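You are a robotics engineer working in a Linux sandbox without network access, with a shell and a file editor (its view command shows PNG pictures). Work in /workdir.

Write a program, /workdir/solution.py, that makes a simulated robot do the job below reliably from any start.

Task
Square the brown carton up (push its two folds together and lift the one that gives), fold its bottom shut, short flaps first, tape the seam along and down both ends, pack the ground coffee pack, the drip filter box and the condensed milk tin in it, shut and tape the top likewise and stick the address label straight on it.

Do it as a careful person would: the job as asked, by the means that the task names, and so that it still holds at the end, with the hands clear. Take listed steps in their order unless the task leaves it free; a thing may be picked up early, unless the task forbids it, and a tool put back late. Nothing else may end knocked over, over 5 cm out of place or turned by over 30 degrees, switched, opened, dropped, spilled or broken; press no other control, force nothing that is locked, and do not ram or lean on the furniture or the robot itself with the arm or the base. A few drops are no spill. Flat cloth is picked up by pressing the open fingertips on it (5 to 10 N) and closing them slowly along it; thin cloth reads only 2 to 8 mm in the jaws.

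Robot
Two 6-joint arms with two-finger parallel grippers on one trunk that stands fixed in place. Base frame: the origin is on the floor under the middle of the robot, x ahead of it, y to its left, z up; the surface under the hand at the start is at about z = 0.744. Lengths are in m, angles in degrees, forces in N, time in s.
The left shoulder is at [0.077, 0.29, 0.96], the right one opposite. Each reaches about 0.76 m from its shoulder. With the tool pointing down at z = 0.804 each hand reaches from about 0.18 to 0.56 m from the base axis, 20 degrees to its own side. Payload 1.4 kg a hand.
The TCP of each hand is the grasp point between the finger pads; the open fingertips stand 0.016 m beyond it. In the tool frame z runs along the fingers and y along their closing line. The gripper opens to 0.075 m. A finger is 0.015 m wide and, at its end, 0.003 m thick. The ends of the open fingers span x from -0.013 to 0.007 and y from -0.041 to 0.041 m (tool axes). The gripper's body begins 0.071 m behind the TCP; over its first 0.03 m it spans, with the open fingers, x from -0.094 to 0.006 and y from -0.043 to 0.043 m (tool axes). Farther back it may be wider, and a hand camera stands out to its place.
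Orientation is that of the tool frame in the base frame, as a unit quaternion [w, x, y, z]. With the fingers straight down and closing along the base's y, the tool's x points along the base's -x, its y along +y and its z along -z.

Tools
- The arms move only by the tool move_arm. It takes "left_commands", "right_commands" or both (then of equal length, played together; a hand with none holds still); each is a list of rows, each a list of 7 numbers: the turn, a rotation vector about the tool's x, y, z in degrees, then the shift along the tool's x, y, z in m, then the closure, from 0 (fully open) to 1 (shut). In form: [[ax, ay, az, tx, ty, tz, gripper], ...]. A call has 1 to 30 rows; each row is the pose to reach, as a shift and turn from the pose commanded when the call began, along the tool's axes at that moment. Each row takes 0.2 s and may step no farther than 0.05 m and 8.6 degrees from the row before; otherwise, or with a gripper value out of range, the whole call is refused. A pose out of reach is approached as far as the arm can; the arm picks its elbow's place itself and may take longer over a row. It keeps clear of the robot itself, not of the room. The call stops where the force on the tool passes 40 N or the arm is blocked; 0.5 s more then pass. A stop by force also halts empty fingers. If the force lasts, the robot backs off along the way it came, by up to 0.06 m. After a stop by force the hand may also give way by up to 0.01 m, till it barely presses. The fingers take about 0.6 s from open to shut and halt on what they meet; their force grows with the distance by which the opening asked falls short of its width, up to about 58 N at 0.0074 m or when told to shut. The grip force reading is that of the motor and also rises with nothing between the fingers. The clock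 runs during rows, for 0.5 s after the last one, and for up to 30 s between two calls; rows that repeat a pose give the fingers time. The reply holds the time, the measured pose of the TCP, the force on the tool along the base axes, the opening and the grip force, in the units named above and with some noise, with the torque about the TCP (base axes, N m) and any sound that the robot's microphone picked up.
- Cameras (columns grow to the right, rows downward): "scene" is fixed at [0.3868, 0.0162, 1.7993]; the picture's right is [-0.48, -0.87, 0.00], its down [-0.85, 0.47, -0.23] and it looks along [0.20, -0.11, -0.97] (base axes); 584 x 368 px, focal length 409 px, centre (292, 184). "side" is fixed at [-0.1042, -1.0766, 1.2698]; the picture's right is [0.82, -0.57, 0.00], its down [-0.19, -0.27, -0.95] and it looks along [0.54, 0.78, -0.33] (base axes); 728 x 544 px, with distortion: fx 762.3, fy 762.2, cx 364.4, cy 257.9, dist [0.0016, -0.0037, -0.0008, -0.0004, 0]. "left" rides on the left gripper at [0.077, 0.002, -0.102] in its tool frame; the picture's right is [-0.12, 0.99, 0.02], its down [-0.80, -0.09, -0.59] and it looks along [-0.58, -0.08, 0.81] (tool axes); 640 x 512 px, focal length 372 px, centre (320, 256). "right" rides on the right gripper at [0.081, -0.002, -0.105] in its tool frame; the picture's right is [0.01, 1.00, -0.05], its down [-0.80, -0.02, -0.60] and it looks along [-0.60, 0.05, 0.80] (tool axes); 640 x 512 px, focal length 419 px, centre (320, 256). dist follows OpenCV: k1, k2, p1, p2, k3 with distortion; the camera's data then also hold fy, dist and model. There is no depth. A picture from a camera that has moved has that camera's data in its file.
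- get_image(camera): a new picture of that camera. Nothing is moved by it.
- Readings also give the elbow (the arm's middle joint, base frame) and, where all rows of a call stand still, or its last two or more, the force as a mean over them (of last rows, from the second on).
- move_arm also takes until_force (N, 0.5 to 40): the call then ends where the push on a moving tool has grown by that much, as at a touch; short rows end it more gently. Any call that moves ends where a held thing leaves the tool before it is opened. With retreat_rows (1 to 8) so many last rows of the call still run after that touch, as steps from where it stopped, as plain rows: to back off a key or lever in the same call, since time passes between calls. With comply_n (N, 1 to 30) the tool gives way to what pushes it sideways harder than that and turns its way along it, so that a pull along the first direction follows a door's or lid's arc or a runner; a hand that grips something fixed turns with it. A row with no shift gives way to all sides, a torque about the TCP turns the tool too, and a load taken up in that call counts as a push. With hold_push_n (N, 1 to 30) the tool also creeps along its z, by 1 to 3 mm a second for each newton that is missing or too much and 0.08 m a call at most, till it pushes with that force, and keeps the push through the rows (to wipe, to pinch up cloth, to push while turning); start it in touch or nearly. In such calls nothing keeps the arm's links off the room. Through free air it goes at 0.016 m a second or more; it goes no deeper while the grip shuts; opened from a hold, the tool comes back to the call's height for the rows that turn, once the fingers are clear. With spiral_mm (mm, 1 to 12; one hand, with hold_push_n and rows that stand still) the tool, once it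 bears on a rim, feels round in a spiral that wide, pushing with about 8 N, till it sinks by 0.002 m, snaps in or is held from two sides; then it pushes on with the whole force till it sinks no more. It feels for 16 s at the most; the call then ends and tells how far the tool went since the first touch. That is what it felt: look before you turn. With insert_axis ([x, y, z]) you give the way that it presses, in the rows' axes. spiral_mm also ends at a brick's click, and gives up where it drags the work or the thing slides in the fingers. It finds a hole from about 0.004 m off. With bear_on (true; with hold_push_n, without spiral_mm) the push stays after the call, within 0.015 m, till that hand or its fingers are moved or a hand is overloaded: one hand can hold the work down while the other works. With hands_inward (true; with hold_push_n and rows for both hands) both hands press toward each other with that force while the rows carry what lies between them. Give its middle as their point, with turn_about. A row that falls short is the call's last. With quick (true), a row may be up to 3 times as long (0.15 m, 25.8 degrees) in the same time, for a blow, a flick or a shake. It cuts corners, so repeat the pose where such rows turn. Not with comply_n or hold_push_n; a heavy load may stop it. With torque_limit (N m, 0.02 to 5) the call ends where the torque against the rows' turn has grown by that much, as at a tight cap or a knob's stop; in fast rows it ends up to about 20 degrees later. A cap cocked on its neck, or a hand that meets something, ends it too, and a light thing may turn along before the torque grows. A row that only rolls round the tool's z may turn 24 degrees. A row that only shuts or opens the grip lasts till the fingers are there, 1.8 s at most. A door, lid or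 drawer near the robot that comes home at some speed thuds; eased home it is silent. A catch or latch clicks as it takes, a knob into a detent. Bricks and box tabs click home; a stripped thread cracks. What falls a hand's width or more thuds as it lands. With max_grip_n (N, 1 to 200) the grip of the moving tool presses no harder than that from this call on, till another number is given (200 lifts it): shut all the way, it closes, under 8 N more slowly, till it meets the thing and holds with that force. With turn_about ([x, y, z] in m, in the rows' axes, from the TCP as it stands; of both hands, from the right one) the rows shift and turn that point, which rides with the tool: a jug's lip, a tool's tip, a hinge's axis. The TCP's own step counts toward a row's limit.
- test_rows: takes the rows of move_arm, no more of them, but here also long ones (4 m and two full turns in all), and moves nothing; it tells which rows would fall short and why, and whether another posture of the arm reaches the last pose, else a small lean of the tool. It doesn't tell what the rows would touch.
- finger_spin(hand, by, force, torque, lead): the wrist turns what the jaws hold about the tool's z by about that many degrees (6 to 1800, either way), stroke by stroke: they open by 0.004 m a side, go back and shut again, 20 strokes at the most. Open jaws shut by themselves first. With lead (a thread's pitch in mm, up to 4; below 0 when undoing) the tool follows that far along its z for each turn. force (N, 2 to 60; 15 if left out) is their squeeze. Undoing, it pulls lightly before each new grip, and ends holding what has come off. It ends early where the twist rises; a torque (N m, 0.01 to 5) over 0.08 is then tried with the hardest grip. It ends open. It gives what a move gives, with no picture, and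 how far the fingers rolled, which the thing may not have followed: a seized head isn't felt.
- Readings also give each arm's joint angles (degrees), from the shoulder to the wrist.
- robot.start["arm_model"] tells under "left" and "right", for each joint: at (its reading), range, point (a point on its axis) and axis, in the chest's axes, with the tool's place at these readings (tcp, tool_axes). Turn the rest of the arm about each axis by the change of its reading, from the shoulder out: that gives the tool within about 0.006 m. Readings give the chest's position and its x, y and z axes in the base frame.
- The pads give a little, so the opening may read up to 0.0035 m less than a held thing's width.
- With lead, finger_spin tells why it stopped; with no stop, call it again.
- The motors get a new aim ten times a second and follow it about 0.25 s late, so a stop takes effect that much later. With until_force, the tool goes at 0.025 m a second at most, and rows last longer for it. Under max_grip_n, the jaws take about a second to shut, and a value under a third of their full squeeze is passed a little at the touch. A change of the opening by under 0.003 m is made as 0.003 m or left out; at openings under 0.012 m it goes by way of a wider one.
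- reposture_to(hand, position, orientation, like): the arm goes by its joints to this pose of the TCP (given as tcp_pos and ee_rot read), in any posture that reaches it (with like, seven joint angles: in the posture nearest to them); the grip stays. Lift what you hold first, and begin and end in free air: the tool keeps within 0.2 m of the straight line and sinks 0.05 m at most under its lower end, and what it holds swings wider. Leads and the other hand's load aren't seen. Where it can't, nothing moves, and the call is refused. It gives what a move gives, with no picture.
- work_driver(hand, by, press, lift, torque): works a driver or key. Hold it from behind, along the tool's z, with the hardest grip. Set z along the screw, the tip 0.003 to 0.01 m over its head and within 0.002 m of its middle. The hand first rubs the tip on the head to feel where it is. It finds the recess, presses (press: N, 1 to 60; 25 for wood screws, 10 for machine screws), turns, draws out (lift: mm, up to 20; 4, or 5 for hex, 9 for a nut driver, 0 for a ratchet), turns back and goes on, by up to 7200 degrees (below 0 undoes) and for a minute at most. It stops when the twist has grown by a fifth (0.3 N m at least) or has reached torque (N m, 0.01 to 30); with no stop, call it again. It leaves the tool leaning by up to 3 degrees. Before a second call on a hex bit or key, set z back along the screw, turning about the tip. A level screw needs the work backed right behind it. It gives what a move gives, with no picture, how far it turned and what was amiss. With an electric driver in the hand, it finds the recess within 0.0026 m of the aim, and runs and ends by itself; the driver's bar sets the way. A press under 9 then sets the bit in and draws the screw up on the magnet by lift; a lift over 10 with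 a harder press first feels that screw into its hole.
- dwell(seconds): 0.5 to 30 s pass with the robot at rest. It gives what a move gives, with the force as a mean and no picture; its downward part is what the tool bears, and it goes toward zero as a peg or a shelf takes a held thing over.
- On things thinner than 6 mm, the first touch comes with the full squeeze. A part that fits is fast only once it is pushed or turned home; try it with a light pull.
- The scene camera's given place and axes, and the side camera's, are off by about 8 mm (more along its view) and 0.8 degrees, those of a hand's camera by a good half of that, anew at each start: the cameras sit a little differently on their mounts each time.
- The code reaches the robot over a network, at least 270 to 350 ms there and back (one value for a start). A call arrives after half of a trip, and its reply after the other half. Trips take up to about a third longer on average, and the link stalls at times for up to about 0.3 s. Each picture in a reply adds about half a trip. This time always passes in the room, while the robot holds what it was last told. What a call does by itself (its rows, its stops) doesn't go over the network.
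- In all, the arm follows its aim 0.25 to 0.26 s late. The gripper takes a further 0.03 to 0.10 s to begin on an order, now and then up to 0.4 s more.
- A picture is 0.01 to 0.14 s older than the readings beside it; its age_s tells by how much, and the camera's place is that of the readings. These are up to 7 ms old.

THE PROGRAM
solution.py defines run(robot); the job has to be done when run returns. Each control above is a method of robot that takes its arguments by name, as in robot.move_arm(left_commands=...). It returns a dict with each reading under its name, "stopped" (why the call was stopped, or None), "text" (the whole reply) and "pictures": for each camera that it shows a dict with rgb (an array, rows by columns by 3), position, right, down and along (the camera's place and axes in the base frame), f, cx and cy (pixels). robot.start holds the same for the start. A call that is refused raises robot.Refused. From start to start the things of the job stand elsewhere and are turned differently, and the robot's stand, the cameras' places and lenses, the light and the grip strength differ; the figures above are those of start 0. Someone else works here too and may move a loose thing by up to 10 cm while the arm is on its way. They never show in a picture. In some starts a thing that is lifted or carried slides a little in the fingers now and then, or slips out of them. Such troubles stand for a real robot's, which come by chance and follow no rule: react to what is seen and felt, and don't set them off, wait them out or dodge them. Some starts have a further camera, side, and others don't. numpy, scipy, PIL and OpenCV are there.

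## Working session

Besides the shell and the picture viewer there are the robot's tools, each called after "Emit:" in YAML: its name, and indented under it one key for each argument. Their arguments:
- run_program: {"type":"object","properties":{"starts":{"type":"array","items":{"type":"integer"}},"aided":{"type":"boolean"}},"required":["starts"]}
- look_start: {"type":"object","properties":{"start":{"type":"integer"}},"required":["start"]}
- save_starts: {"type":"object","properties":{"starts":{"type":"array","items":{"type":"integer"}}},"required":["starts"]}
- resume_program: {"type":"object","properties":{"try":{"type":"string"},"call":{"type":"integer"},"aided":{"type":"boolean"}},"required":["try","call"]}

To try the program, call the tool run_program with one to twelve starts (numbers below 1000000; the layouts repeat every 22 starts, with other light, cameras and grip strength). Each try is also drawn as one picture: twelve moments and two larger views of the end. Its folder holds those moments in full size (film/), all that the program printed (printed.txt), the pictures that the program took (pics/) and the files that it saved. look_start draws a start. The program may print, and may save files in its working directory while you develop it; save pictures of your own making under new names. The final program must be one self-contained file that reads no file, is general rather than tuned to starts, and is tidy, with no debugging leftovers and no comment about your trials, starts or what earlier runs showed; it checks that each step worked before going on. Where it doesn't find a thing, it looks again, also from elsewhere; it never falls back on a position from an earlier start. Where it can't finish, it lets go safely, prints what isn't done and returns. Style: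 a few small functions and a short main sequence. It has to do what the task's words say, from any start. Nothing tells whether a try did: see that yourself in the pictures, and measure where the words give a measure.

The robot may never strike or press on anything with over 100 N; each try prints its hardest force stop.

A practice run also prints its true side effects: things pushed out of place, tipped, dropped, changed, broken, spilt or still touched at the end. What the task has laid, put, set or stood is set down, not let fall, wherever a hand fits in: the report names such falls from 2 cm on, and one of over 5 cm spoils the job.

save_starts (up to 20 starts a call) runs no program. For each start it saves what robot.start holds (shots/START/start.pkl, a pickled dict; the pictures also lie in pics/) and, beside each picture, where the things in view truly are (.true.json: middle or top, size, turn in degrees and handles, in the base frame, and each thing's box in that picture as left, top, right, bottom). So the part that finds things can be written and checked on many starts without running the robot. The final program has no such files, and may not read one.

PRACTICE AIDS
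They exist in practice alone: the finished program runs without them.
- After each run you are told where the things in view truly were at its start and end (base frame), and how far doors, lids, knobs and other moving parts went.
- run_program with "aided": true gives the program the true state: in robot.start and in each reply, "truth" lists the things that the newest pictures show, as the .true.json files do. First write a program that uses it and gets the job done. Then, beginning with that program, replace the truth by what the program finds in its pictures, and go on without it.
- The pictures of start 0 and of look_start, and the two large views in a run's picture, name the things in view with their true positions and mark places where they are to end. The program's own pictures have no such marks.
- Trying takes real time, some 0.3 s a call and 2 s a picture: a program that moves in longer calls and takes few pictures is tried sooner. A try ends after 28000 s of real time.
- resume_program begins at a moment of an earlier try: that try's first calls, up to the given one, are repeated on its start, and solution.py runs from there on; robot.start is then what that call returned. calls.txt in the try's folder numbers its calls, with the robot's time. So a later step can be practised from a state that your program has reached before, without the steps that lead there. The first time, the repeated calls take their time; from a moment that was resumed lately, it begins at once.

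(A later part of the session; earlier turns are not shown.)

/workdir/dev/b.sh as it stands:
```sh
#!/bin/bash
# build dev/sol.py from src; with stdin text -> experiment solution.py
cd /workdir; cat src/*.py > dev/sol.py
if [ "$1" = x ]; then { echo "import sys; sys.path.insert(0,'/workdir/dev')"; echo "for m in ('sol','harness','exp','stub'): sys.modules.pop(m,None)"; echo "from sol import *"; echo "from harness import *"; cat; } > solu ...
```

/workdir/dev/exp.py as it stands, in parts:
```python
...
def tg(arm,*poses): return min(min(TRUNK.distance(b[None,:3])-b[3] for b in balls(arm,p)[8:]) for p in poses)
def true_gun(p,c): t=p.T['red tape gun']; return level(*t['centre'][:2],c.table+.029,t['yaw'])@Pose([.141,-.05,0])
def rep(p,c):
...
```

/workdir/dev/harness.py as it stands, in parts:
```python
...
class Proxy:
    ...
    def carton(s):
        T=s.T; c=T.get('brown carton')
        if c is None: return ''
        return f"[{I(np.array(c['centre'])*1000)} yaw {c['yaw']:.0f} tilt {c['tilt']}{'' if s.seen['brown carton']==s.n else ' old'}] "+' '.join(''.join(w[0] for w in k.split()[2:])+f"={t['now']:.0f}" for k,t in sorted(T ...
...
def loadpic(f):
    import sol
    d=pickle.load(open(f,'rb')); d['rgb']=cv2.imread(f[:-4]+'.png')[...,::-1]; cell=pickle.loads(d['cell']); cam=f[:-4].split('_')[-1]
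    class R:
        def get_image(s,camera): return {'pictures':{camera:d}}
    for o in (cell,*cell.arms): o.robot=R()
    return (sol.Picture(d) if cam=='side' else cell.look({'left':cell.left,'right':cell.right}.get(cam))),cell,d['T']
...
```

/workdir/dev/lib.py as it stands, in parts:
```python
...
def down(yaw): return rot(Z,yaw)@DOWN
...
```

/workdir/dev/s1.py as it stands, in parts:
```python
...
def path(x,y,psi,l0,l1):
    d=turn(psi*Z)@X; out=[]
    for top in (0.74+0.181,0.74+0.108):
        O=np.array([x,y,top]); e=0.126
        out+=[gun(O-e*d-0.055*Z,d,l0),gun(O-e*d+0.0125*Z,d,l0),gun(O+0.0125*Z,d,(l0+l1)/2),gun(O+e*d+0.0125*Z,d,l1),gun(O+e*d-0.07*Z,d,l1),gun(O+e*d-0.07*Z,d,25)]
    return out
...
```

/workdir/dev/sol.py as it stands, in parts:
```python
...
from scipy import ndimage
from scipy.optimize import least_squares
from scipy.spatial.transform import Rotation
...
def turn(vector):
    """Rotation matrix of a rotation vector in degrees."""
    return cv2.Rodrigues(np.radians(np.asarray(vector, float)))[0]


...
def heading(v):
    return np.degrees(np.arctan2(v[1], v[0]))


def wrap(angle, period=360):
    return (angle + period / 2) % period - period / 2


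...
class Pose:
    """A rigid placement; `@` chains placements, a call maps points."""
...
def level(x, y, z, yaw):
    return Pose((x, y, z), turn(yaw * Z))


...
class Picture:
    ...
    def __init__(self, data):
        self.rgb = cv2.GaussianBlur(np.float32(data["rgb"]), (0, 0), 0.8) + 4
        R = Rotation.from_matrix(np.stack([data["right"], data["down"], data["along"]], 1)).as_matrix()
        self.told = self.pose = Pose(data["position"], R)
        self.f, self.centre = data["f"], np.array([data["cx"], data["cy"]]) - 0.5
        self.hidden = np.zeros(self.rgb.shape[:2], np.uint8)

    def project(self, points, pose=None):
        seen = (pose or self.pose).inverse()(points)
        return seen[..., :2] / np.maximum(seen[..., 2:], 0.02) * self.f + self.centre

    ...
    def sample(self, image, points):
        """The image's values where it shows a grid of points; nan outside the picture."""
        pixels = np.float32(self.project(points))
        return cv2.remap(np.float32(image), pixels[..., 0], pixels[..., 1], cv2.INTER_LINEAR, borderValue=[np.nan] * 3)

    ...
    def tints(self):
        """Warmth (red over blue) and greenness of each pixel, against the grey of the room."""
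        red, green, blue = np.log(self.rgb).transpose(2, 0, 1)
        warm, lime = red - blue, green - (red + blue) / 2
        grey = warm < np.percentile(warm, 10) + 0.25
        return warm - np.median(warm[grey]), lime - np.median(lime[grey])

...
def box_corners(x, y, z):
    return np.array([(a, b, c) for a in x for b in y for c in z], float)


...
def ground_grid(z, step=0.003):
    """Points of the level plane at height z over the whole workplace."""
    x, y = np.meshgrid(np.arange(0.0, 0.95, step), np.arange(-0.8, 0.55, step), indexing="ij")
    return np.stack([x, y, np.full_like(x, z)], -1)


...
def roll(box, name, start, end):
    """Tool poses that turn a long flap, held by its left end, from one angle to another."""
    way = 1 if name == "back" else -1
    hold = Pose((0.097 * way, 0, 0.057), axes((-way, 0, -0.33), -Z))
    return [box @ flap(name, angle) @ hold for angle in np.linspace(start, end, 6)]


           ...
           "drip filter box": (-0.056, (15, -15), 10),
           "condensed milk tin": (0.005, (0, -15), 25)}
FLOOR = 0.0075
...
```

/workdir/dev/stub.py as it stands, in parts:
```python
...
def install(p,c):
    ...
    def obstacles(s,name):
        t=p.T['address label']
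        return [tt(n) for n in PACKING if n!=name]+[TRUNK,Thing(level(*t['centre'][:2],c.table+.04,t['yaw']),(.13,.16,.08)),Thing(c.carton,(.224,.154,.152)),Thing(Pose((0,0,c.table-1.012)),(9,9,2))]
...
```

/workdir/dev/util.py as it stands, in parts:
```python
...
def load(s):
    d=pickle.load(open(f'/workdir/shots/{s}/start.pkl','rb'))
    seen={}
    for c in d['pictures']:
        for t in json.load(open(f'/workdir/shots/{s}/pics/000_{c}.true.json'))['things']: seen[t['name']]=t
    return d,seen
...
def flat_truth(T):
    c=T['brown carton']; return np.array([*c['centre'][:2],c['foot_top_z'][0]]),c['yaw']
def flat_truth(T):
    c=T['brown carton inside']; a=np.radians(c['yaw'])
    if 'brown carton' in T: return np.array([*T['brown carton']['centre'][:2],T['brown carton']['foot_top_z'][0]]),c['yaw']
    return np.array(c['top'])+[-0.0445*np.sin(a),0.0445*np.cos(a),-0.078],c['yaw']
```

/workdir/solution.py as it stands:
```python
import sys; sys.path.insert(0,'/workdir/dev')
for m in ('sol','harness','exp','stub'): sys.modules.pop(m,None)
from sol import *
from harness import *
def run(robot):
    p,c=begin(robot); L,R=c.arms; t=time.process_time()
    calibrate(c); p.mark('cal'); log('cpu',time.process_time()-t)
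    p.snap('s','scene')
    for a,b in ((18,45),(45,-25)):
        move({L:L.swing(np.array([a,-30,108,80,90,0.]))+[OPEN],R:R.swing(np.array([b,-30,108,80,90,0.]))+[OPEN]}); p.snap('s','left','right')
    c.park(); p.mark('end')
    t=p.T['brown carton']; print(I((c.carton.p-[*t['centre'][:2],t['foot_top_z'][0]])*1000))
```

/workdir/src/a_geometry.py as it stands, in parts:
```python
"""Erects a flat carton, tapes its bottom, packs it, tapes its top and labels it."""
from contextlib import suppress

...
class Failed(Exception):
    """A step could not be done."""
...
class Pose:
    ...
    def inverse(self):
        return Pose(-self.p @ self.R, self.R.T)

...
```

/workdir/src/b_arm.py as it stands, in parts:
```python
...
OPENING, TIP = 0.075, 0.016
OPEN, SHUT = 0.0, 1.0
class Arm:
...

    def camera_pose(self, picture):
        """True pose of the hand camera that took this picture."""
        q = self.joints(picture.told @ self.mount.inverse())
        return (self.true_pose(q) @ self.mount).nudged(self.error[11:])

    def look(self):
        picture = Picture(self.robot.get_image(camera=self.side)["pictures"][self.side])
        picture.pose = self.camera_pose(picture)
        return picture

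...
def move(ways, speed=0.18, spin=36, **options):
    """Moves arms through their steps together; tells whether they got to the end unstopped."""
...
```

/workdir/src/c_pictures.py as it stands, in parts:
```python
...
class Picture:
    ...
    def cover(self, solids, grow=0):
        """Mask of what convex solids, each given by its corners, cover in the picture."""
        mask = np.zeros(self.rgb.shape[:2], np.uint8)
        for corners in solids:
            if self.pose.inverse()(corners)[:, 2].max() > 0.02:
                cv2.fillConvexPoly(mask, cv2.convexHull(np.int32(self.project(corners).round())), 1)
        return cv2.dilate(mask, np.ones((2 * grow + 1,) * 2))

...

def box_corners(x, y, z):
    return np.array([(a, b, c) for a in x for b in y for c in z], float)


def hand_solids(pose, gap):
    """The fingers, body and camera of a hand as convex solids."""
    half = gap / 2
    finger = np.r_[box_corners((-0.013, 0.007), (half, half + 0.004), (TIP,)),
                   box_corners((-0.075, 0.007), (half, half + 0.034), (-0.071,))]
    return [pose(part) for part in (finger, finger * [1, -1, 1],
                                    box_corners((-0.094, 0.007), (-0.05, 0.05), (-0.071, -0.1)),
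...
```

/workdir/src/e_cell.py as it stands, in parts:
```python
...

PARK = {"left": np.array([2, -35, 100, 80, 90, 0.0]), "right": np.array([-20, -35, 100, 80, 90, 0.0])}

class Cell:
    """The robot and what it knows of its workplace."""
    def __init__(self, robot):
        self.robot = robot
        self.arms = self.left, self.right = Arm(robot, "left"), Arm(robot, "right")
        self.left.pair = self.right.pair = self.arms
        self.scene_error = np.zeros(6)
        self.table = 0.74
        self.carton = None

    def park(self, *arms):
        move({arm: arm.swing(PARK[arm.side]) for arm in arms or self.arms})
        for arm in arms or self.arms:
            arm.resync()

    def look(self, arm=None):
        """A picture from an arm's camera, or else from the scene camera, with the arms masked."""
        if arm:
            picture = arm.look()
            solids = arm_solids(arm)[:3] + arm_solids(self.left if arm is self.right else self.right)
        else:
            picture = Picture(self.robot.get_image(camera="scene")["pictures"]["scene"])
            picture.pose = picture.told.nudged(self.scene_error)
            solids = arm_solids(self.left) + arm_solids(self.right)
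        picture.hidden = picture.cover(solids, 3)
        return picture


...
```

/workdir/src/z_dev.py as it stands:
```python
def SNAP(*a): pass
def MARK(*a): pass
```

View /workdir/pics/m.png

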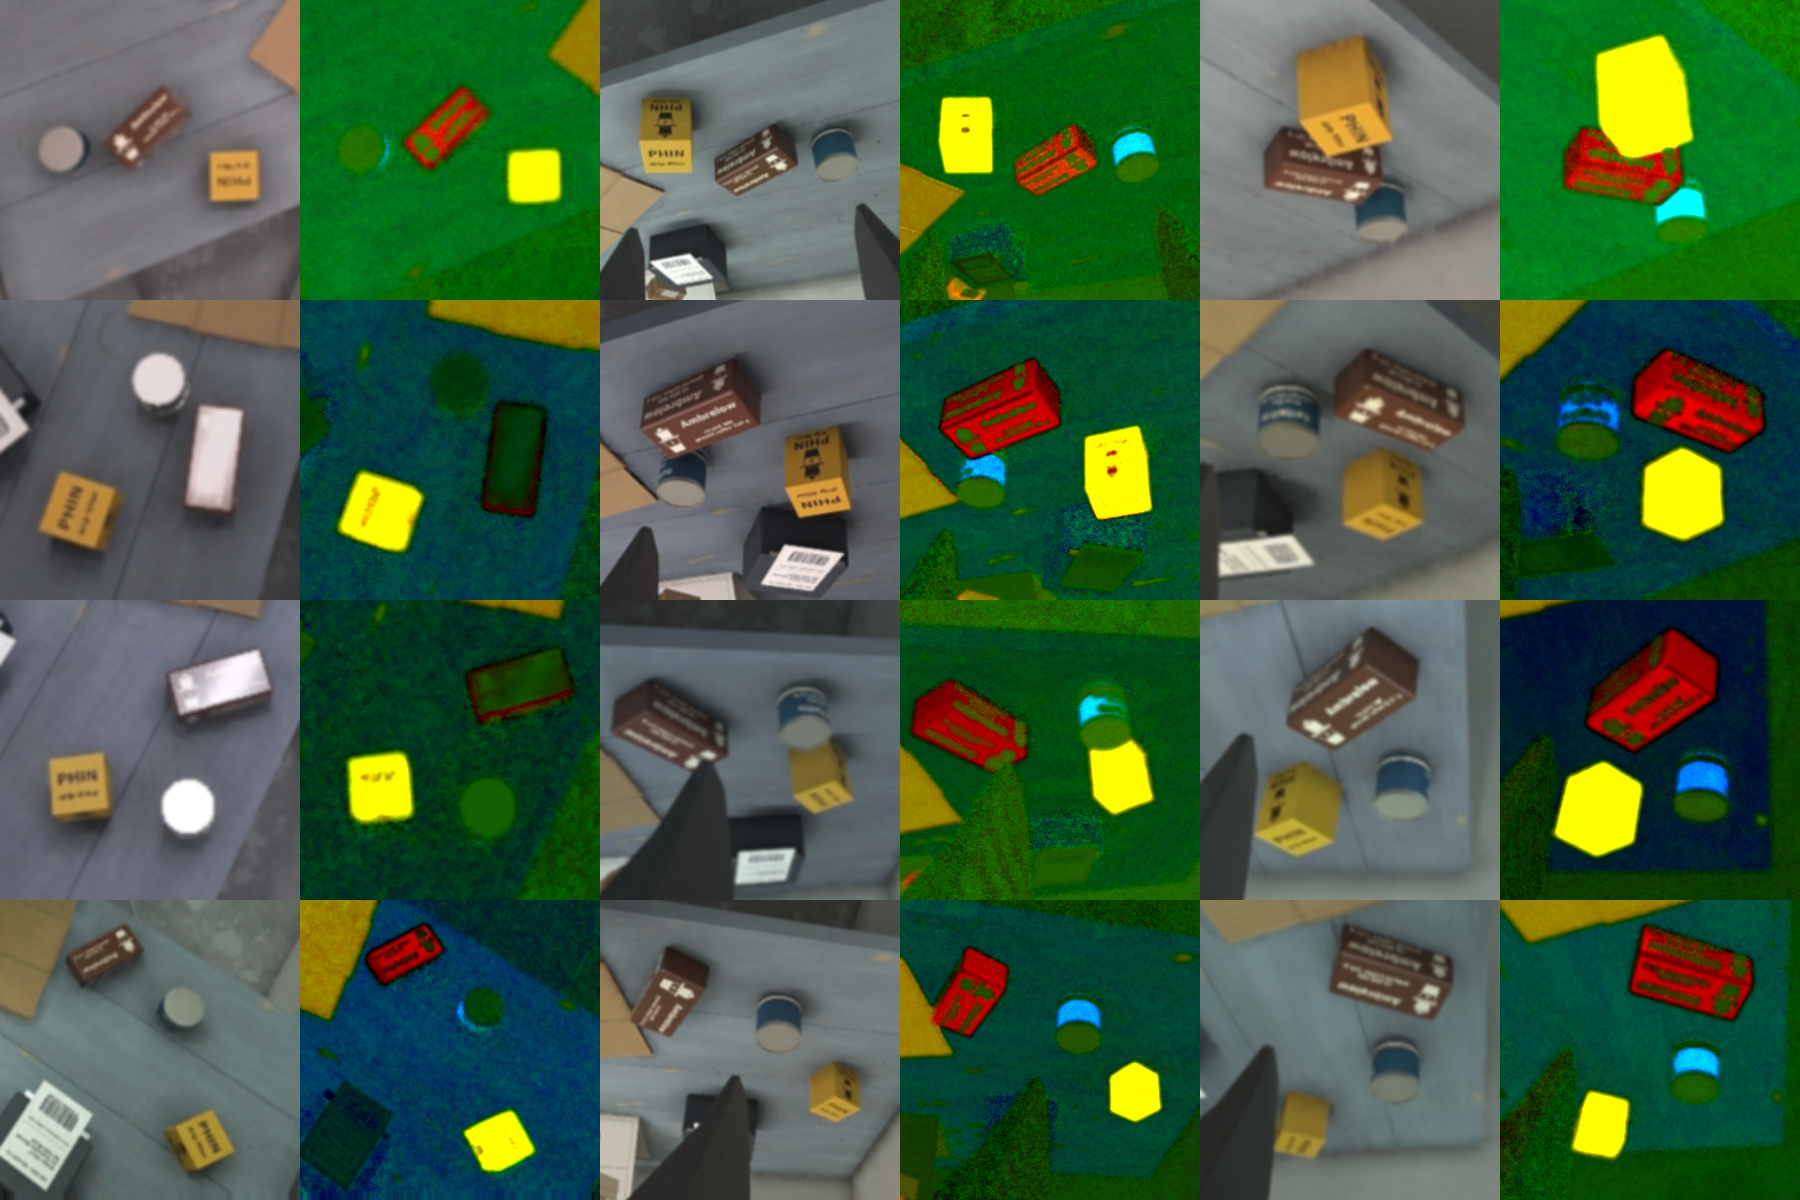

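```bash
cd /workdir && python3 - <<'E'
import sys; sys.path.insert(0,'dev')
from util import *
import numpy as np
for n in ('red tape gun','brown carton','address label','condensed milk tin'):
    A=np.array([load(s)[1][n]['size'] for s in range(22) if n in load(s)[1]]); print(n,A.min(0),A.max(0))
for s in (0,5,10,12,13):
    print(s,[(k[:14],np.round(t['centre'][:2],2).tolist(),t['size'],t['yaw']) for k,t in load(s)[1].items() if 'centre' in t and not any(w in k for w in ('carton','coffee','drip','tin','address'))])
s=open('src/c_pictures.py').read()
s=s.replace('''        self.hidden = np.zeros(self.rgb.shape[:2], np.uint8)

''','''        self.hidden = np.zeros(self.rgb.shape[:2], np.uint8)
        self.shades = np.log(self.rgb) @ np.float32([[1, -0.5, 0], [0, 1, 1], [-1, -0.5, 0]])  # warm, lime, light

''')
s=s.replace('''        red, green, blue = np.log(self.rgb).transpose(2, 0, 1)
        warm, lime = red - blue, green - (red + blue) / 2
''','''        warm, lime, _ = self.shades.transpose(2, 0, 1)
''')
s=s.replace("np.arange(-0.8, 0.55, step)","np.arange(-0.9, 0.55, step)")
open('src/c_pictures.py','w').write(s)
E
cat > src/g_seeing.py <<'E'
# ---------------------------------------------------------------- finding things

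# Lowest and highest shades: warmth against the table's, greenness and lightness against the card's.
COLOURS = {"card": ((0.3, -0.09, -1.6), (1.2, 0.11, 0.8)),
           "yellow": ((0.5, 0.09, -1.2), (9, 9, 9)),
           "brown": ((0.17, -0.25, -9), (1.2, -0.03, 9)),
           "red": ((0.45, -9, -9), (9, -0.24, 9)),
           "blue": ((-9, -9, -1.3), (-0.17, 9, 0)),
           "metal": ((0.06, -0.12, -0.5), (0.36, 0.06, 9)),
           "white": ((-0.1, -0.15, 0.2), (0.33, 0.08, 9))}
SOFTNESS = np.float32([0.1, 0.03, 0.12])


def likeness(picture, colour):
    """From 1 on this colour to -1 on grey; about 0 on other colours and behind the arms."""
    low, high = np.float32(COLOURS[colour])
    like = (np.minimum(picture.shades - low, high - picture.shades) / SOFTNESS).min(2)
    like = np.clip(like, np.where(picture.shades[..., 0] > 0.35, -0.25, -1), 1)
    return cv2.morphologyEx(np.float32(like), cv2.MORPH_CLOSE, np.ones((4, 4))[:3, :3]) * (1 - picture.hidden)


def running_sum(image):
    return np.pad(image, 1).cumsum(1)


def sum_within(sums, pixels):
    """Sum of an image, given by its running sums, over the convex hull of these pixels."""
    a = cv2.convexHull(np.float32(pixels))[:, 0]
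    b = np.roll(a, 1, 0)
    top, bottom = np.clip([a[:, 1].min(), a[:, 1].max()], -1, len(sums))
    rows = top + (bottom - top) * np.arange(0.5, 60)[:, None] / 60
    share = (rows - a[:, 1]) / (b[:, 1] - a[:, 1] + 1e-6)
    columns = a[:, 0] + share * (b[:, 0] - a[:, 0])
    beside = 1e9 * (np.abs(share - 0.5) > 0.5) * (1 + np.abs(columns))
    ends = np.c_[(columns + beside).min(1), (columns - beside).max(1)]
    values = ndimage.map_coordinates(sums, [rows.repeat(2, 1) + 1, np.clip(ends + 0.5, 0, 9999)], order=1, mode="nearest")
    return (values[:, 1] - values[:, 0]).mean() * (bottom - top)


def match(pictures, shape, guesses, form=(), leeway=()):
    """Slides a shape over the table, from the best of the guesses, till it covers most of its colours.

    `shape(*form)` lists convex parts as (colour, corners, weight). Returns pose, form and quality (1 at best).
    """
    sums = [{colour: running_sum(likeness(picture, colour)) for colour, _, _ in shape(*form)} for picture in pictures]

    def area(pose, form, sums=sums):
        parts = [(colour, pose(corners), weight) for colour, corners, weight in shape(*form)]
        return sum(weight * sum_within(table[colour], picture.project(corners))
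                   * ((corners.mean(0) - picture.pose.p) @ picture.pose.R[:, 2] / picture.f) ** 2
                   for picture, table in zip(pictures, sums) for colour, corners, weight in parts)

    def refine(guess):
        def varied(x):
            return Pose(guess.p + np.r_[x[:2], 0] / 100, turn(6 * x[2] * Z) @ guess.R), form + x[3:] * leeway

        x = np.zeros(3 + len(form))
        for step in (1.5, -0.4):
            fit = minimize(lambda x: x[3:] @ x[3:] - 1e4 * area(*varied(x)), x, method="Nelder-Mead", options=dict(
                initial_simplex=np.r_[[x], x + step * np.eye(len(x))], xatol=0.03, fatol=0.05))
            x = fit.x
        return fit.fun, *varied(x)

    guesses = sorted(guesses, key=lambda guess: -area(guess, form))
    _, pose, form = min(map(refine, guesses[:2]), key=lambda entry: entry[0])
    seen = [dict.fromkeys(COLOURS, running_sum(1.0 - picture.hidden)) for picture in pictures]
    return pose, form, area(pose, form) / (area(pose, form, seen) + 5e-4)


def spots(pictures, colour, z, allowed, yaws):
    """Level poses at the three allowed places where most of a colour shows at height z."""
    grid = ground_grid(z, MAP_STEP)
    votes = sum(np.nan_to_num(picture.sample(likeness(picture, colour).clip(-0.3), grid)) for picture in pictures)
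    votes = np.where(allowed(grid), ndimage.gaussian_filter(votes, 0.014 / MAP_STEP), -9)
    peaks = votes == ndimage.maximum_filter(votes, 9)
    return [level(*place, yaw) for place in grid[peaks][np.argsort(-votes[peaks])[:3]] for yaw in yaws]


def disc(radius, z, centre=(0, 0)):
    return np.array([turn(angle * Z) @ X * radius for angle in range(0, 360, 20)]) + (*centre, z)


RING = disc(1, 0)


def goods_shape(colour):
    """Shape of a box of one colour, or of the blue tin, standing on its frame's origin."""
    def box(length, width, height):
        return [(colour, box_corners((-0.5, 0.5), (-0.5, 0.5), (0, 1)) * [length, width, height], 1)]

    def tin(length, _, height):
        lid = RING * length / 2 + height * Z
        return [(colour, np.r_[lid, lid * [1, 1, 0.2]], 1), (colour, lid, -1), ("metal", lid, 0.6)]

    return tin if colour == "blue" else box


def gun_shape():
    return [("red", RING * 0.036 + (-0.105, 0.059, 0.027), 1),
            ("red", box_corners((-0.294, -0.175), (0.021, 0.043), (-0.015, 0.015)), 1)]


def label_shape(rise=0.0):
    return [("white", box_corners((-0.038, 0.038), (-0.057, 0.057), (rise,)), 1)]


def carton_shape(depth, height):
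    """Shape of the erected carton from `depth` under its opening to `height` over it, by its skew."""
    corners = box_corners((-0.112, 0.112), (-0.077, 0.077), (-depth, height))
    return lambda skew=0.0: [("card", corners @ [X, turn(-skew * Z) @ Y, Z], 1)]


def tone_of(pictures, carton):
    """What a camera makes of the table's warmth and of the flat carton's greenness and lightness."""
    grid = carton(np.mgrid[-0.18:0.33:0.01, -0.19:0.2:0.01, 0.01:1].T[0])
    shades = np.concatenate([picture.sample(np.where(picture.hidden[..., None], np.nan, picture.shades), grid)
                             for picture in pictures]).reshape(-1, 3)
    split = np.nanpercentile(shades[:, 0], [15, 85]).mean()
    return np.r_[np.median(shades[shades[:, 0] < split, 0]), np.median(shades[shades[:, 0] > split, 1:], 0)]


E
sed -i 's/from scipy.optimize import least_squares/from scipy.optimize import least_squares, minimize/' src/a_geometry.py
sed -i 's/np.ones((4, 4))\[:3, :3\]/np.ones((3, 3))/; s/^SOFTNESS/MAP_STEP = 0.006\nSOFTNESS/' src/g_seeing.py
dev/b.sh
cat > dev/p1.py <<'E'
import sys; sys.path.insert(0,'/workdir/dev')
from sol import *; from util import *; from harness import *
def pics(run,pat):
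    fs=sorted(glob.glob(f'/workdir/runs/{run}/{pat}.pkl')); out=[loadpic(f) for f in fs]; c,T=out[-1][1:]
    return [o[0] for o in out],[f[:-4].split('_')[-1] for f in fs],c,T
def draw(pic,items):
    im=np.uint8(pic.rgb.clip(0,255))[...,::-1].copy()
    for pose,parts in items:
        for _,co,_ in parts: cv2.polylines(im,[np.int32(cv2.convexHull(np.float32(pic.project(pose(co))))*16)],True,(0,255,0),1,cv2.LINE_AA,4)
    return im
if __name__=='__main__':
  for s in (0,1,5,13):
    P,cams,c,T=pics(f'060_start{s}','*_s_*'); off=c.carton.p-flat_truth(T)[0]
    tone={k:tone_of([p for p,n in zip(P,cams) if n==k],c.carton) for k in cams}
    for p,n in zip(P,cams): p.shades-=tone[n]
    items=[]; t0=time.time()
    for n,col,form in (('ground coffee pack','brown',(.115,.053,.047)),('drip filter box','yellow',(.06,.06,.064)),('condensed milk tin','blue',(.057,.057,.057)),('red tape gun','red',()),('address label','white',(0,))):
        V=P[:3] if col!='red' else [P[0],P[3],P[4]]
        sh={'red':gun_shape,'white':label_shape}.get(col) or goods_shape(col)
        if col=='red': G=[g@Pose((.105,-.059,-.027)) for g in spots(V,col,c.table+.056,lambda g:g[...,1]<0,range(0,360,15))]
        elif col=='white': G=spots(V,col,c.table+.075,lambda g:(g[...,1]>-.2)&(g[...,0]<.73),range(-150,-20,30))
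        else: G=[g-.03*Z for g in spots(V,col,c.table+.03,lambda g:(g[...,1]>-.15)&(g[...,0]<.7),range(0,180,30))]
        pose,f,q=match(V,sh,G,form,.008); t=T[n]; items.append((pose,sh(*f)))
        ce=lambda pose:I(((pose([-.141,.05,0]) if col=='red' else pose.p)-t['centre']-off)[:2]*1000)+'/'+I([wrap(heading(pose.R[:,0])-t['yaw'],90)])
        single=[match([v],lambda:sh(*f),[pose]) for v in V]
        print(s,n[:6],ce(pose),'size',I(f*1000),'true',I(np.array(t['size'])*1000),f'q={q:.2f}','|',*[f'{ce(x[0])}({x[2]:.1f})' for x in single])
    print('t',time.time()-t0)
    if s==13: cv2.imwrite('/workdir/pics/m.png',np.hstack([cv2.resize(draw(P[0],items),(812,512)),draw(P[1],items),draw(P[2],items)]))
E
python3 dev/p1.py
```

```text
red tape gun [0.307 0.125 0.058] [0.307 0.125 0.058]
brown carton [0.22  0.101 0.004] [0.22  0.101 0.004]
address label [0.076 0.114 0.   ] [0.076 0.114 0.   ]
condensed milk tin [0.053 0.053 0.054] [0.062 0.062 0.063]
0 []
5 [('red tape gun', [0.2, -0.51], [0.307, 0.125, 0.058], -16.0)]
10 []
12 [('red tape gun', [0.21, -0.47], [0.307, 0.125, 0.058], 16.0)]
13 []
0 ground -1,1/2 size 105,48,43 true 107,52,43 q=0.64 | -2,1/2(0.7) -2,0/2(0.7) 4,5/1(0.6)
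0 drip f 1,1/-1 size 58,58,65 true 58,58,67 q=0.88 | -3,-1/0(0.9) 0,2/-1(0.8) 6,5/0(0.9)
0 conden -2,1/8 size 55,57,53 true 55,55,56 q=0.51 | -5,1/17(0.4) -1,1/18(0.5) 3,6/4(0.5)
0 red ta 5,4/2 size  true 307,125,58 q=0.82 | 6,3/1(0.8) -2,12/3(0.5) 1,3/3(0.9)
0 addres -1,3/1 size 0 true 76,114,0 q=0.84 | -1,2/1(0.8) -2,3/1(0.8) 5,4/1(0.7)
t 2.924644947052002
1 ground 2,-1/1 size 108,53,37 true 108,52,43 q=0.60 | 2,-1/0(0.0) -3,3/0(0.9) 6,-1/-1(0.9)
1 drip f 4,-1/-2 size 58,60,62 true 58,58,68 q=0.84 | 2,-1/0(0.7) -1,1/-4(0.8) 7,-1/-1(0.9)
1 conden -68,501/-45 size 57,57,57 true 53,53,54 q=0.00 | -68,501/-45(0.0) -68,501/-45(0.0) -68,501/-45(0.0)
1 red ta 0,4/1 size  true 307,125,58 q=0.84 | -1,1/0(0.9) -13,19/6(0.7) 1,5/1(0.9)
1 addres 3,-4/0 size -7 true 76,114,0 q=0.79 | 3,-4/0(0.8) -1,-2/0(0.8) 11,1/1(0.7)
t 5.23112416267395
5 ground 1,1/-1 size 109,49,43 true 110,53,45 q=0.59 | 0,-1/0(-0.0) -4,3/0(0.8) 3,2/0(0.9)
5 drip f -1,-1/-4 size 56,56,65 true 56,56,70 q=0.85 | -1,-2/-1(0.8) -1,-2/-6(0.8) 5,5/-1(0.9)
5 conden -141,331/-2 size 61,57,53 true 54,54,55 q=0.11 | -141,331/-2(0.0) -197,231/34(0.2) -125,326/-2(0.0)
5 red ta 4,-3/4 size  true 307,125,58 q=0.37 | 5,-3/4(0.8) -190,28/33(0.0) 4,-5/5(0.9)
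5 addres -1,2/1 size 0 true 76,114,0 q=0.79 | -1,1/1(0.8) -21,12/0(0.8) 0,3/1(0.9)
t 3.503695249557495
13 ground 0,1/-1 size 108,47,41 true 108,52,39 q=0.82 | -4,1/-1(0.9) -3,7/-1(0.7) 1,-1/0(0.9)
13 drip f -1,3/5 size 57,54,58 true 57,57,66 q=0.84 | -2,6/2(0.9) -11,6/-2(0.9) 7,4/4(0.9)
13 conden -1,5/-34 size 57,57,49 true 57,57,58 q=0.50 | -5,3/-33(0.4) -2,6/-32(0.6) 8,6/-35(0.6)
13 red ta 2,-1/0 size  true 307,125,58 q=0.27 | 2,-1/1(0.8) 205,-10/30(0.0) 1,1/1(0.6)
13 addres -3,-1/1 size 2 true 76,114,0 q=0.88 | -3,1/0(0.9) -18,-31/19(0.0) -2,-1/1(0.8)
t 2.952545404434204
```

```bash
cd /workdir && tail -n +5 runs/015_*/solution.py; cat runs/015_*/log.txt | cut -c1-150; echo; cat runs/017_*/log.txt | cut -c1-150 | head -18; echo; cat runs/022_*/log.txt | cut -c1-150
```

```text
def run(robot):
    p,c=begin(robot,('014','clear')); C=flat_pose(p,c); L,R=c.arms
    ex,ey=C.R[:,0],C.R[:,1]
    RL=axes(.5*ex-Z,-ey); RR=axes(-.5*ex-Z,-ey)
    tip=np.array([-0.003,0,TIP])
    A=placing(tip,C([-0.111,0,0.002]),RL); B=placing(tip,C([0.262,0,0.0065]),RR)
    move({L:[SHUT,*L.swing(L.solve(A+0.1*Z-0.015*ex))],R:[SHUT,*R.swing(R.solve(B+0.1*Z+0.015*ex))]})
    move({L:[A-0.010*ex+0.005*Z],R:[B+0.012*ex+0.005*Z]},speed=0.06)
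    L.go(L.pressing(A-0.01*ex-0.003*Z,-15*Z),speed=0.04); R.settle(B+0.012*ex)
    p.snap('a','left','right','side')
    p.mark('pre')
    a=L.pose; b=R.aim
    R.go(b-0.018*ex,speed=0.02); b=R.aim; log(p.carton())
    for F in (5,10,16,22,28):
        move({L:[L.pressing(a,-12*Z+0.7*F*ex)],R:[R.pressing(b,-F*ex)]},speed=0.03); log(p.carton(),I(C.inverse()(L.pose(tip))*1e4),I(C.inverse()(R.pose(tip))*1e4))
    p.snap('b','left','right','side')
    move({R:[R.aim+0.03*Z-0.003*ex]},speed=0.03); p.snap('c','left','right','side')
#64 l 348,104,863 d=-3,5,1/1 F=-1,0,0 g=0 | r 374,-319,865 d=2,-2,-1/2 F=-3,0,0 g=0
#65 l 350,97,767 d=-1,2,0/1 F=0,0,1 g=0 | r 371,-315,772 d=-2,-1,2/1 F=0,1,2 g=0
#66 l 345,101,754 d=0,-8,11/3 F=1,5,22 g=0
#67 l 345,101,754  F=1,5,22 g=0 | r 372,-315,767 d=-1,-1,1/1 F=-1,-1,2 g=0
#68 l 345,101,754  F=1,5,22 g=0 | r 372,-314,765 d=-2,-2,0/1 F=-3,1,1 g=0
   a [361,-33,751 yaw -87 tilt 0] lw=2
MARK pre 71
#72 l 345,101,754  F=0,6,21 g=0 | r 371,-297,763 d=-2,-2,-2/1 F=4,-2,-3 g=0
[361,-27,751 yaw -87 tilt 0] lw=2
#73 l 345,100,754 d=1,-4,9/2 F=0,8,22 g=0 | r 371,-288,765 d=2,-4,-3/1 F=3,-1,-1 g=0
[360,-19,751 yaw -87 tilt 0] lw=2 -1270,-65,-55 2480,-2,57
#74 l 345,99,754 d=-1,2,5/1 F=-1,12,23 g=0 | r 371,-284,767 d=4,-10,-6/3 F=0,-4,-1 g=0
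[360,-16,751 yaw -87 tilt 0] lw=2 -1257,-65,-54 2434,-3,74
#75 l 345,98,754 d=-2,10,1/2 F=1,16,23 g=0 | r 370,-282,766 d=7,-20,-11/7 F=-1,-12,0 g=0
[360,-16,751 yaw -87 tilt 0] lw=2 -1247,-62,-52 2418,-12,67
#76 l 345,97,755 d=-4,18,-4/5 F=4,18,22 g=0 | r 370,-281,766 d=11,-31,-16/10 F=5,-16,1 g=0
[360,-16,751 yaw -87 tilt 0] lw=2 -1241,-61,-46 2404,-12,71
#77 l 346,96,755 d=-5,26,-9/7 F=4,21,21 g=0 | r 370,-280,766 d=14,-41,-22/14 F=-1,-20,4 g=0
[360,-15,751 yaw -87 tilt 0] lw=2 -1231,-56,-43 2392,-15,67
   b [360,-15,751 yaw -87 tilt 0] lw=2
#81 l 346,96,755  F=5,22,21 g=0 | r 369,-277,793 d=14,-41,-25/14 F=3,-19,0 g=0
   c [360,-16,751 yaw -87 tilt 0] lw=12

#72 l 345,101,754  F=0,6,21 g=0 | r 370,-286,766 d=-2,-3,-2/1 F=3,-1,-2 g=0
#73 l 346,97,756 d=-4,24,-10/7 F=1,20,16 g=0 | r 373,-279,767 d=13,-44,-22/15 F=0,-20,2 g=0
[361,-15,751 yaw -86 tilt 0] lw=2
#74 l 346,98,755 d=-3,16,-4/4 F=-2,15,18 g=0 | r 376,-276,788 d=13,-45,-27/16 F=2,-20,1 g=0
12 [362,-15,751 yaw -86 tilt 0] lw=10
#75 l 346,99,755 d=-2,8,1/2 F=4,11,20 g=0 | r 376,-268,821 d=8,-30,-17/10 F=2,-12,1 g=0
25 [362,-15,751 yaw -86 tilt 0] lw=23
#76 l 345,100,755 d=0,-2,6/1 F=1,6,15 g=0 | r 374,-249,857 d=2,-11,-5/4 F=3,-4,-1 g=0
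40 [362,-16,751 yaw -86 tilt 0] lw=39
#77 l 345,101,754 d=1,-6,8/3 F=2,6,18 g=0 | r 373,-224,882 d=1,-7,-4/2 F=1,-5,-1 g=0
55 [362,-16,751 yaw -86 tilt 0] lw=53
#78 l 345,101,754 d=2,-8,10/3 F=2,4,17 g=0 | r 371,-191,901 d=1,-4,-2/1 F=0,-3,1 g=0
70 [362,-17,751 yaw -86 tilt 0] lw=68
#79 l 345,101,754 d=2,-8,10/3 F=0,3,15 g=0 | r 368,-151,911 d=1,-2,0/0 F=2,-3,5 g=0
85 [361,-17,752 yaw -86 tilt 1] lw=85
   b [361,-17,752 yaw -86 tilt 1] lw=85
MARK 85 80
#81 l 345,101,754  F=1,4,17 g=0 | r 369,-162,915 d=1,1,-2/0 F=0,-1,-1 g=0

#81 l 345,101,755  F=0,4,16 g=0 | r 368,-146,911 d=0,3,5/2 F=2,-2,9 g=0
#82 l 342,211,893 d=6,2,-1/1 F=0,0,-2 g=0 | r 368,-146,911  F=2,-1,7 g=0
#83 l 244,292,1088 d=3,-2,0/1 F=0,-1,-2 g=0 | r 368,-146,911  F=1,-1,9 g=0
[361,-17,751 yaw -86 tilt 0] lw=86
#84 r 348,-12,862 d=-9,7,20/5 F=-1,-8,23 g=0
[355,9,751 yaw -87 tilt 0] lw=135
   a [355,9,751 yaw -87 tilt 0] lw=135
#87 r 369,-140,910 d=3,-1,-2/1 F=2,1,-1 g=0
[358,17,751 yaw -87 tilt 0] lw=84
#88 r 369,-139,949 d=2,0,-3/1 F=1,0,-2 g=0
#89 r 217,-352,1111 d=3,3,2/1 F=0,1,1 g=0
   b [358,17,751 yaw -87 tilt 0] lw=84
MARK end 91
```

```bash
cd /workdir && python3 - <<'E'
import re
s=open('src/c_pictures.py').read()
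s=s.replace('''            if self.pose.inverse()(corners)[:, 2].max() > 0.02:
                cv2.fillConvexPoly(mask, cv2.convexHull(np.int32(self.project(corners).round())), 1)
''','''            points = filled(corners, 9)
            points = points[self.pose.inverse()(points)[:, 2] > 0.02]
            if len(points):
                cv2.fillConvexPoly(mask, cv2.convexHull(np.int32(self.project(points).round())), 1)
''')
s=s.replace('''def box_corners(x, y, z):
    return np.array([(a, b, c) for a in x for b in y for c in z], float)


''','')
open('src/c_pictures.py','w').write(s)
s=open('src/a_geometry.py').read()
s+='''def box_corners(x, y, z):
    return np.array([(a, b, c) for a in x for b in y for c in z], float)


def filled(corners, count):
    """Points along all lines between these corners."""
    return np.linspace(corners[:, None], corners, count).reshape(-1, 3)


'''
open('src/a_geometry.py','w').write(s)
s=open('src/b_arm.py').read()
s=s.replace('''    def camera_pose(self, picture):''','''    def facing(self, point):
        """Joint angles, with the hand drawn back, at which its camera sees a point."""
        off = point - self.shoulder
        slope = np.degrees(np.arctan2(np.hypot(*off[:2]) - 0.05, 0.21 - off[2]))
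        swing = np.clip(self.sign * heading(off), -70 if self.sign > 0 else 2, 45)
        return np.array([swing, -32, 106, np.clip(126 - slope, 55, 84), 90, 0])

    def camera_pose(self, picture):''')
open('src/b_arm.py','w').write(s)
s=open('src/g_seeing.py').read()
i=s.index('def tone_of'); tone=s[i:]; s=s[:i]
s=s.replace('''def disc(radius, z, centre=(0, 0)):
    return np.array([turn(angle * Z) @ X * radius for angle in range(0, 360, 20)]) + (*centre, z)


RING = disc(1, 0)
''','''RING = np.array([turn(angle * Z) @ X for angle in range(0, 360, 20)])
''').replace('MAP_STEP = 0.006\n','').replace('("metal", lid, 0.6)','("metal", lid, 0.3)')
s=s.replace('''def label_shape(rise=0.0):
    return [("white", box_corners((-0.038, 0.038), (-0.057, 0.057), (rise,)), 1)]''','''def label_shape():
    return [("white", box_corners((-0.038, 0.038), (-0.057, 0.057), (0,)), 1)]''')
s=s.replace('''    return [("red", RING * 0.036 + (-0.105, 0.059, 0.027), 1),''','''    """The tape gun's frame lies in its roller: x from the handle to the nose, y to the side of the roll."""
    return [("red", RING * 0.036 + HUB, 1),''').replace('RING = np','HUB = np.array([-0.105, 0.059, 0.027])\nRING = np')
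s+='''def seek(cell, name, place, finder):
    """Surveys a place, and then from other postures, till the finder makes the thing out."""
    for shift in ((0, 0, 0), (0.1, 0.15, 0), (-0.1, -0.15, 0), (0, 0.3, 0), (0, -0.3, 0)):
        found = finder(cell.survey(np.add(place, shift)))
        if found:
            return found
    raise Failed(f"the {name} was not found")


def find_goods(cell, name):
    """Finds one of the goods on the table and notes it down."""
    colour, size = GOODS[name].colour, GOODS[name].size
    others = [thing for key, thing in cell.things.items() if key not in GOODS]

    def allowed(grid):
        return (cell.room(grid) > 0.01) & (cell.inboard(grid) > 0) & (clearance(grid - 0.025 * Z, others, each=True) > 0.012)

    def finder(pictures):
        guesses = [spot - 0.03 * Z for spot in spots(pictures, colour, cell.table + 0.03, allowed, range(0, 180, 20))]
        pose, form, quality = match(pictures, goods_shape(colour), guesses, size, 0.008)
        SEEN(name, pose, form, quality)
        return quality > 0.25 and Thing(pose + form[2] / 2 * Z, form[[0, 0, 2]] if colour == "blue" else form, colour == "blue")

    place = cell.things[name].pose.p if name in cell.things else (0.45, 0.13, cell.table)
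    cell.things[name] = seek(cell, name, place, finder)
    return cell.things[name]


def find_gun(cell):
    def finder(pictures):
        hubs = spots(pictures, "red", cell.table + 0.029 + HUB[2], lambda grid: grid[..., 1] < 0.1, range(0, 360, 15))
        pose, _, quality = match(pictures, gun_shape, [hub @ Pose(-HUB) for hub in hubs])
        SEEN("red tape gun", pose @ Pose((-0.141, 0.05, 0)), (), quality)
        return quality > 0.45 and pose

    gun = seek(cell, "tape gun", cell.things["gun"].pose.p if "gun" in cell.things else (0.42, -0.48, cell.table), finder)
    cell.things["gun"] = GUN.at(gun)
    return gun


def find_label(cell):
    """The label on its feeder; its y axis points away from the free end."""
    def finder(pictures):
        guesses = spots(pictures, "white", cell.table + 0.075, lambda grid: (cell.room(grid) > 0.02) & (grid[..., 1] < 0.36)
                        & (cell.inboard(grid) > 0.1), range(-170, 0, 20))
        pose, _, quality = match(pictures, label_shape, guesses)
        SEEN("address label", pose, (), quality)
        return quality > 0.45 and pose

    label = seek(cell, "label", cell.things["feeder"].pose.p if "feeder" in cell.things else (0.6, 0.1, cell.table), finder)
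    cell.things["feeder"] = FEEDER.at(label)
    return label


'''
open('src/g_seeing.py','w').write(s)
open('src/d_calibrate.py','a').write(tone)
E
cat > src/e_things.py <<'E'
# ---------------------------------------------------------------- things and the room between them

class Thing:
    """A box, or an upright cylinder, about the origin of its pose."""

    def __init__(self, pose, size, is_round=False):
        self.pose, self.half, self.is_round = pose, np.array(size) / 2, is_round

    def at(self, frame):
        return Thing(frame @ self.pose, 2 * self.half, self.is_round)

    def foot(self):
        """Points all over its underside."""
        x, y = (np.linspace(-half, half, int(half / 0.016) + 2) for half in self.half[:2])
        return self.pose(np.stack(np.meshgrid(x, y, -self.half[2]), -1).reshape(-1, 3))

    def distances(self, points):
        off = np.abs(self.pose.inverse()(points))
        if self.is_round:
            off = np.linalg.norm(off[..., :2], axis=-1, keepdims=True) * X + off * Z
        return np.linalg.norm(np.maximum(off - self.half, 0), axis=-1)


def clearance(points, things, each=False):
    distances = np.min([thing.distances(points) for thing in things], 0)
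    return distances if each else distances.min()


# Besides looks: the grip in N, the place along the carton, and the hand's lean along it and toward a long wall.
Goods = namedtuple("Goods", "colour size grip place along across")
GOODS = {"ground coffee pack": Goods("brown", (0.115, 0.054, 0.046), 15, 0.005, 0, 16),
         "drip filter box": Goods("yellow", (0.059, 0.059, 0.066), 10, -0.056, 15, -15),
         "condensed milk tin": Goods("blue", (0.057, 0.057, 0.06), 25, 0.005, 0, -15)}
TRUNK = Thing(Pose((0, 0, 0.88)), (0.3, 0.84, 0.06))
GUN = Thing(Pose((-0.141, 0.05, 0)), (0.307, 0.125, 0.058))
FEEDER = Thing(Pose((0, 0.014, -0.0375)), (0.12, 0.142, 0.075))
FLAT = Thing(Pose((0.0755, 0, 0.0065)), (0.373, 0.254, 0.013))
HAND_POINTS = np.concatenate([filled(part, 7) for part in hand_solids(Pose(), OPENING)])
HAND_POINTS = HAND_POINTS[np.unique(HAND_POINTS // 0.012, axis=0, return_index=True)[1]]


E
rm src/f_things.py; git --version >/dev/null 2>&1; mv src/e_cell.py src/f_cell.py
python3 - <<'E'
s=open('/workdir/src/f_cell.py').read()
s=s.replace('''        self.carton = None

''','''        self.carton = None
        self.tones = {}  # by camera
        self.things = {}  # what stands on the table, by name
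        self.edge = self.free = None  # the table's front edge, and the distance to what else lies on it

''')
s=s.replace('''        picture.hidden = picture.cover(solids, 3)
        return picture
''','''        picture.hidden = picture.cover([*solids, TRUNK.pose(box_corners(*np.outer(TRUNK.half, (-1, 1))))], 3)
        picture.shades -= self.tones.get(arm, 0)
        return picture

    def survey(self, point):
        """Pictures of a place from the scene camera and from both hands, drawn back."""
        move({arm: [*arm.swing(arm.facing(point)), OPEN] for arm in self.arms})
        return [self.look(arm) for arm in (None, *self.arms)]

    def room(self, points):
        """How far points are from the things that are no part of the job."""
        cells = np.moveaxis((points - ground_grid(0, 1)[0, 0])[..., :2] / MAP_STEP, -1, 0)
        return ndimage.map_coordinates(self.free, cells, order=1)

    def inboard(self, points):
        """How far points are inside the table's front edge."""
        return self.edge.inverse()(points)[..., 0]

    def obstacles(self, *but):
        return [TRUNK] + [thing for name, thing in self.things.items() if name not in but]
''')
s=s.replace('PARK = {','MAP_STEP = 0.006\nPARK = {')
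s=s.rstrip('\n')+'''
    cell.tones = {arm: tone_of([picture for picture, _ in views[arm]], cell.carton) for arm in cell.arms}
    cell.tones[None] = tone_of([scene], cell.carton)
    cell.things["carton"] = FLAT.at(cell.carton)


def front_edge(shades, grid):
    """The line, as a pose with x inward, along which the dark floor gives way to the lighter, bluer table."""
    tabletop = np.where(np.abs(shades[..., 0]) < 0.25, shades[..., 2].clip(-0.6, 0.1) - 2 * shades[..., 0], np.nan)
    slopes = np.stack([ndimage.gaussian_filter(tabletop, 1.2, order, truncate=2) for order in ((1, 0), (0, 1))], -1)
    best = (0, 0, 0)
    for yaw in range(-60, 61):
        inward = turn(yaw * Z)[:2, 0]
        votes, offsets = np.histogram(grid[..., :2] @ inward, 35, (0.14, 0.42), weights=np.nan_to_num(slopes @ inward).clip(-0.06, 0.06))
        best = max(best, (votes.max(), yaw, offsets[votes.argmax() + 1]))
    return level(0, 0, 0, best[1]) @ Pose(best[2] * X)


def map_table(cell):
    """Finds the table's front edge and the large or far things that have to be kept clear of."""
    grid = ground_grid(cell.table, MAP_STEP)
    pictures = cell.survey(np.array([0.35, -0.6, cell.table]))
    views = [picture.sample(np.where(picture.hidden[..., None], np.nan, picture.shades), grid) for picture in pictures]
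    cell.edge = front_edge(views[0], grid)
    warm, lime, light = np.where(np.isnan(views[0]), views[2], views[0]).transpose(2, 0, 1)
    coloured = (grid[..., 1] < -0.4) & ((warm > 0.6) & (lime > 0.12) | (warm < -0.3))
    paper = ndimage.binary_closing((light > 0.2) & (warm > 0.03) & (warm < 0.33), np.ones((3, 3)))
    taken = np.uint8(ndimage.binary_opening(coloured, np.ones((4, 4))))
    for outline in cv2.findContours(np.uint8(ndimage.binary_opening(paper)), cv2.RETR_EXTERNAL, cv2.CHAIN_APPROX_SIMPLE)[0]:
        if max(cv2.minAreaRect(outline)[1]) * MAP_STEP > 0.22:
            cv2.fillConvexPoly(taken, cv2.convexHull(outline), 1)
    cell.free = ndimage.distance_transform_edt(1 - taken) * MAP_STEP


'''
open('/workdir/src/f_cell.py','w').write(s)
E
sed -i 's/^from contextlib import suppress/from collections import namedtuple\nfrom contextlib import suppress/' src/a_geometry.py
echo 'def SEEN(*a): pass' >> src/z_dev.py; dev/b.sh
cat > dev/p2.py <<'E'
from p1 import *
import warnings; warnings.simplefilter('ignore')
def layout(s):
    d,T=load(s)
    class R:
        start=d
        def get_image(s,camera): return {'pictures':{camera:d['pictures'][camera]}}
    c=Cell(R()); o,yaw=flat_truth(T); c.carton=level(*o,yaw); c.table=o[2]
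    c.tones[None]=tone_of([c.look()],c.carton); pic=c.look(); c.survey=lambda p:[pic]*3
    c.things['carton']=FLAT.at(c.carton); map_table(c); c.survey=lambda p:[pic]
    return c,T,pic
def top(c,pic,things=(),cols=None):
    g=ground_grid(c.table,.004); im=np.uint8(np.nan_to_num(pic.sample(pic.rgb,g)).clip(0,255))[...,::-1].copy()
    im[c.room(g)<.003,2]=255; im[c.room(g)<.003,1]//=2; im[np.abs(c.inboard(g))<.003]=(0,255,255)
    for i,t in enumerate(things): cv2.polylines(im,[cv2.convexHull(np.int32((t.foot()-g[0,0])[:,1::-1]/.004))],True,cols[i] if cols else (0,255,0),1)
    return im[::-1,::-1][25:215,15:340].copy()
def sheet(ims,n=6):
    ims=ims+[0*ims[0]]*(-len(ims)%n); cv2.imwrite('/workdir/pics/m.png',np.vstack([np.hstack(ims[i:i+n]) for i in range(0,len(ims),n)]))
if __name__=='__main__':
  ims=[]
  for s in list(range(22))+[25,27]:
    c,T,pic=layout(s)
    for f in (find_gun,find_label):
        try: f(c)
        except Failed as e: print(s,e)
    ims.append(top(c,pic,c.things.values())); cv2.putText(ims[-1],str(s),(3,185),0,0.7,(0,255,0),2)
  sheet(ims)
E
cd dev; python3 p2.py
```

```text
5 the tape gun was not found
11 the tape gun was not found
12 the tape gun was not found
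17 the tape gun was not found
27 the tape gun was not found
```

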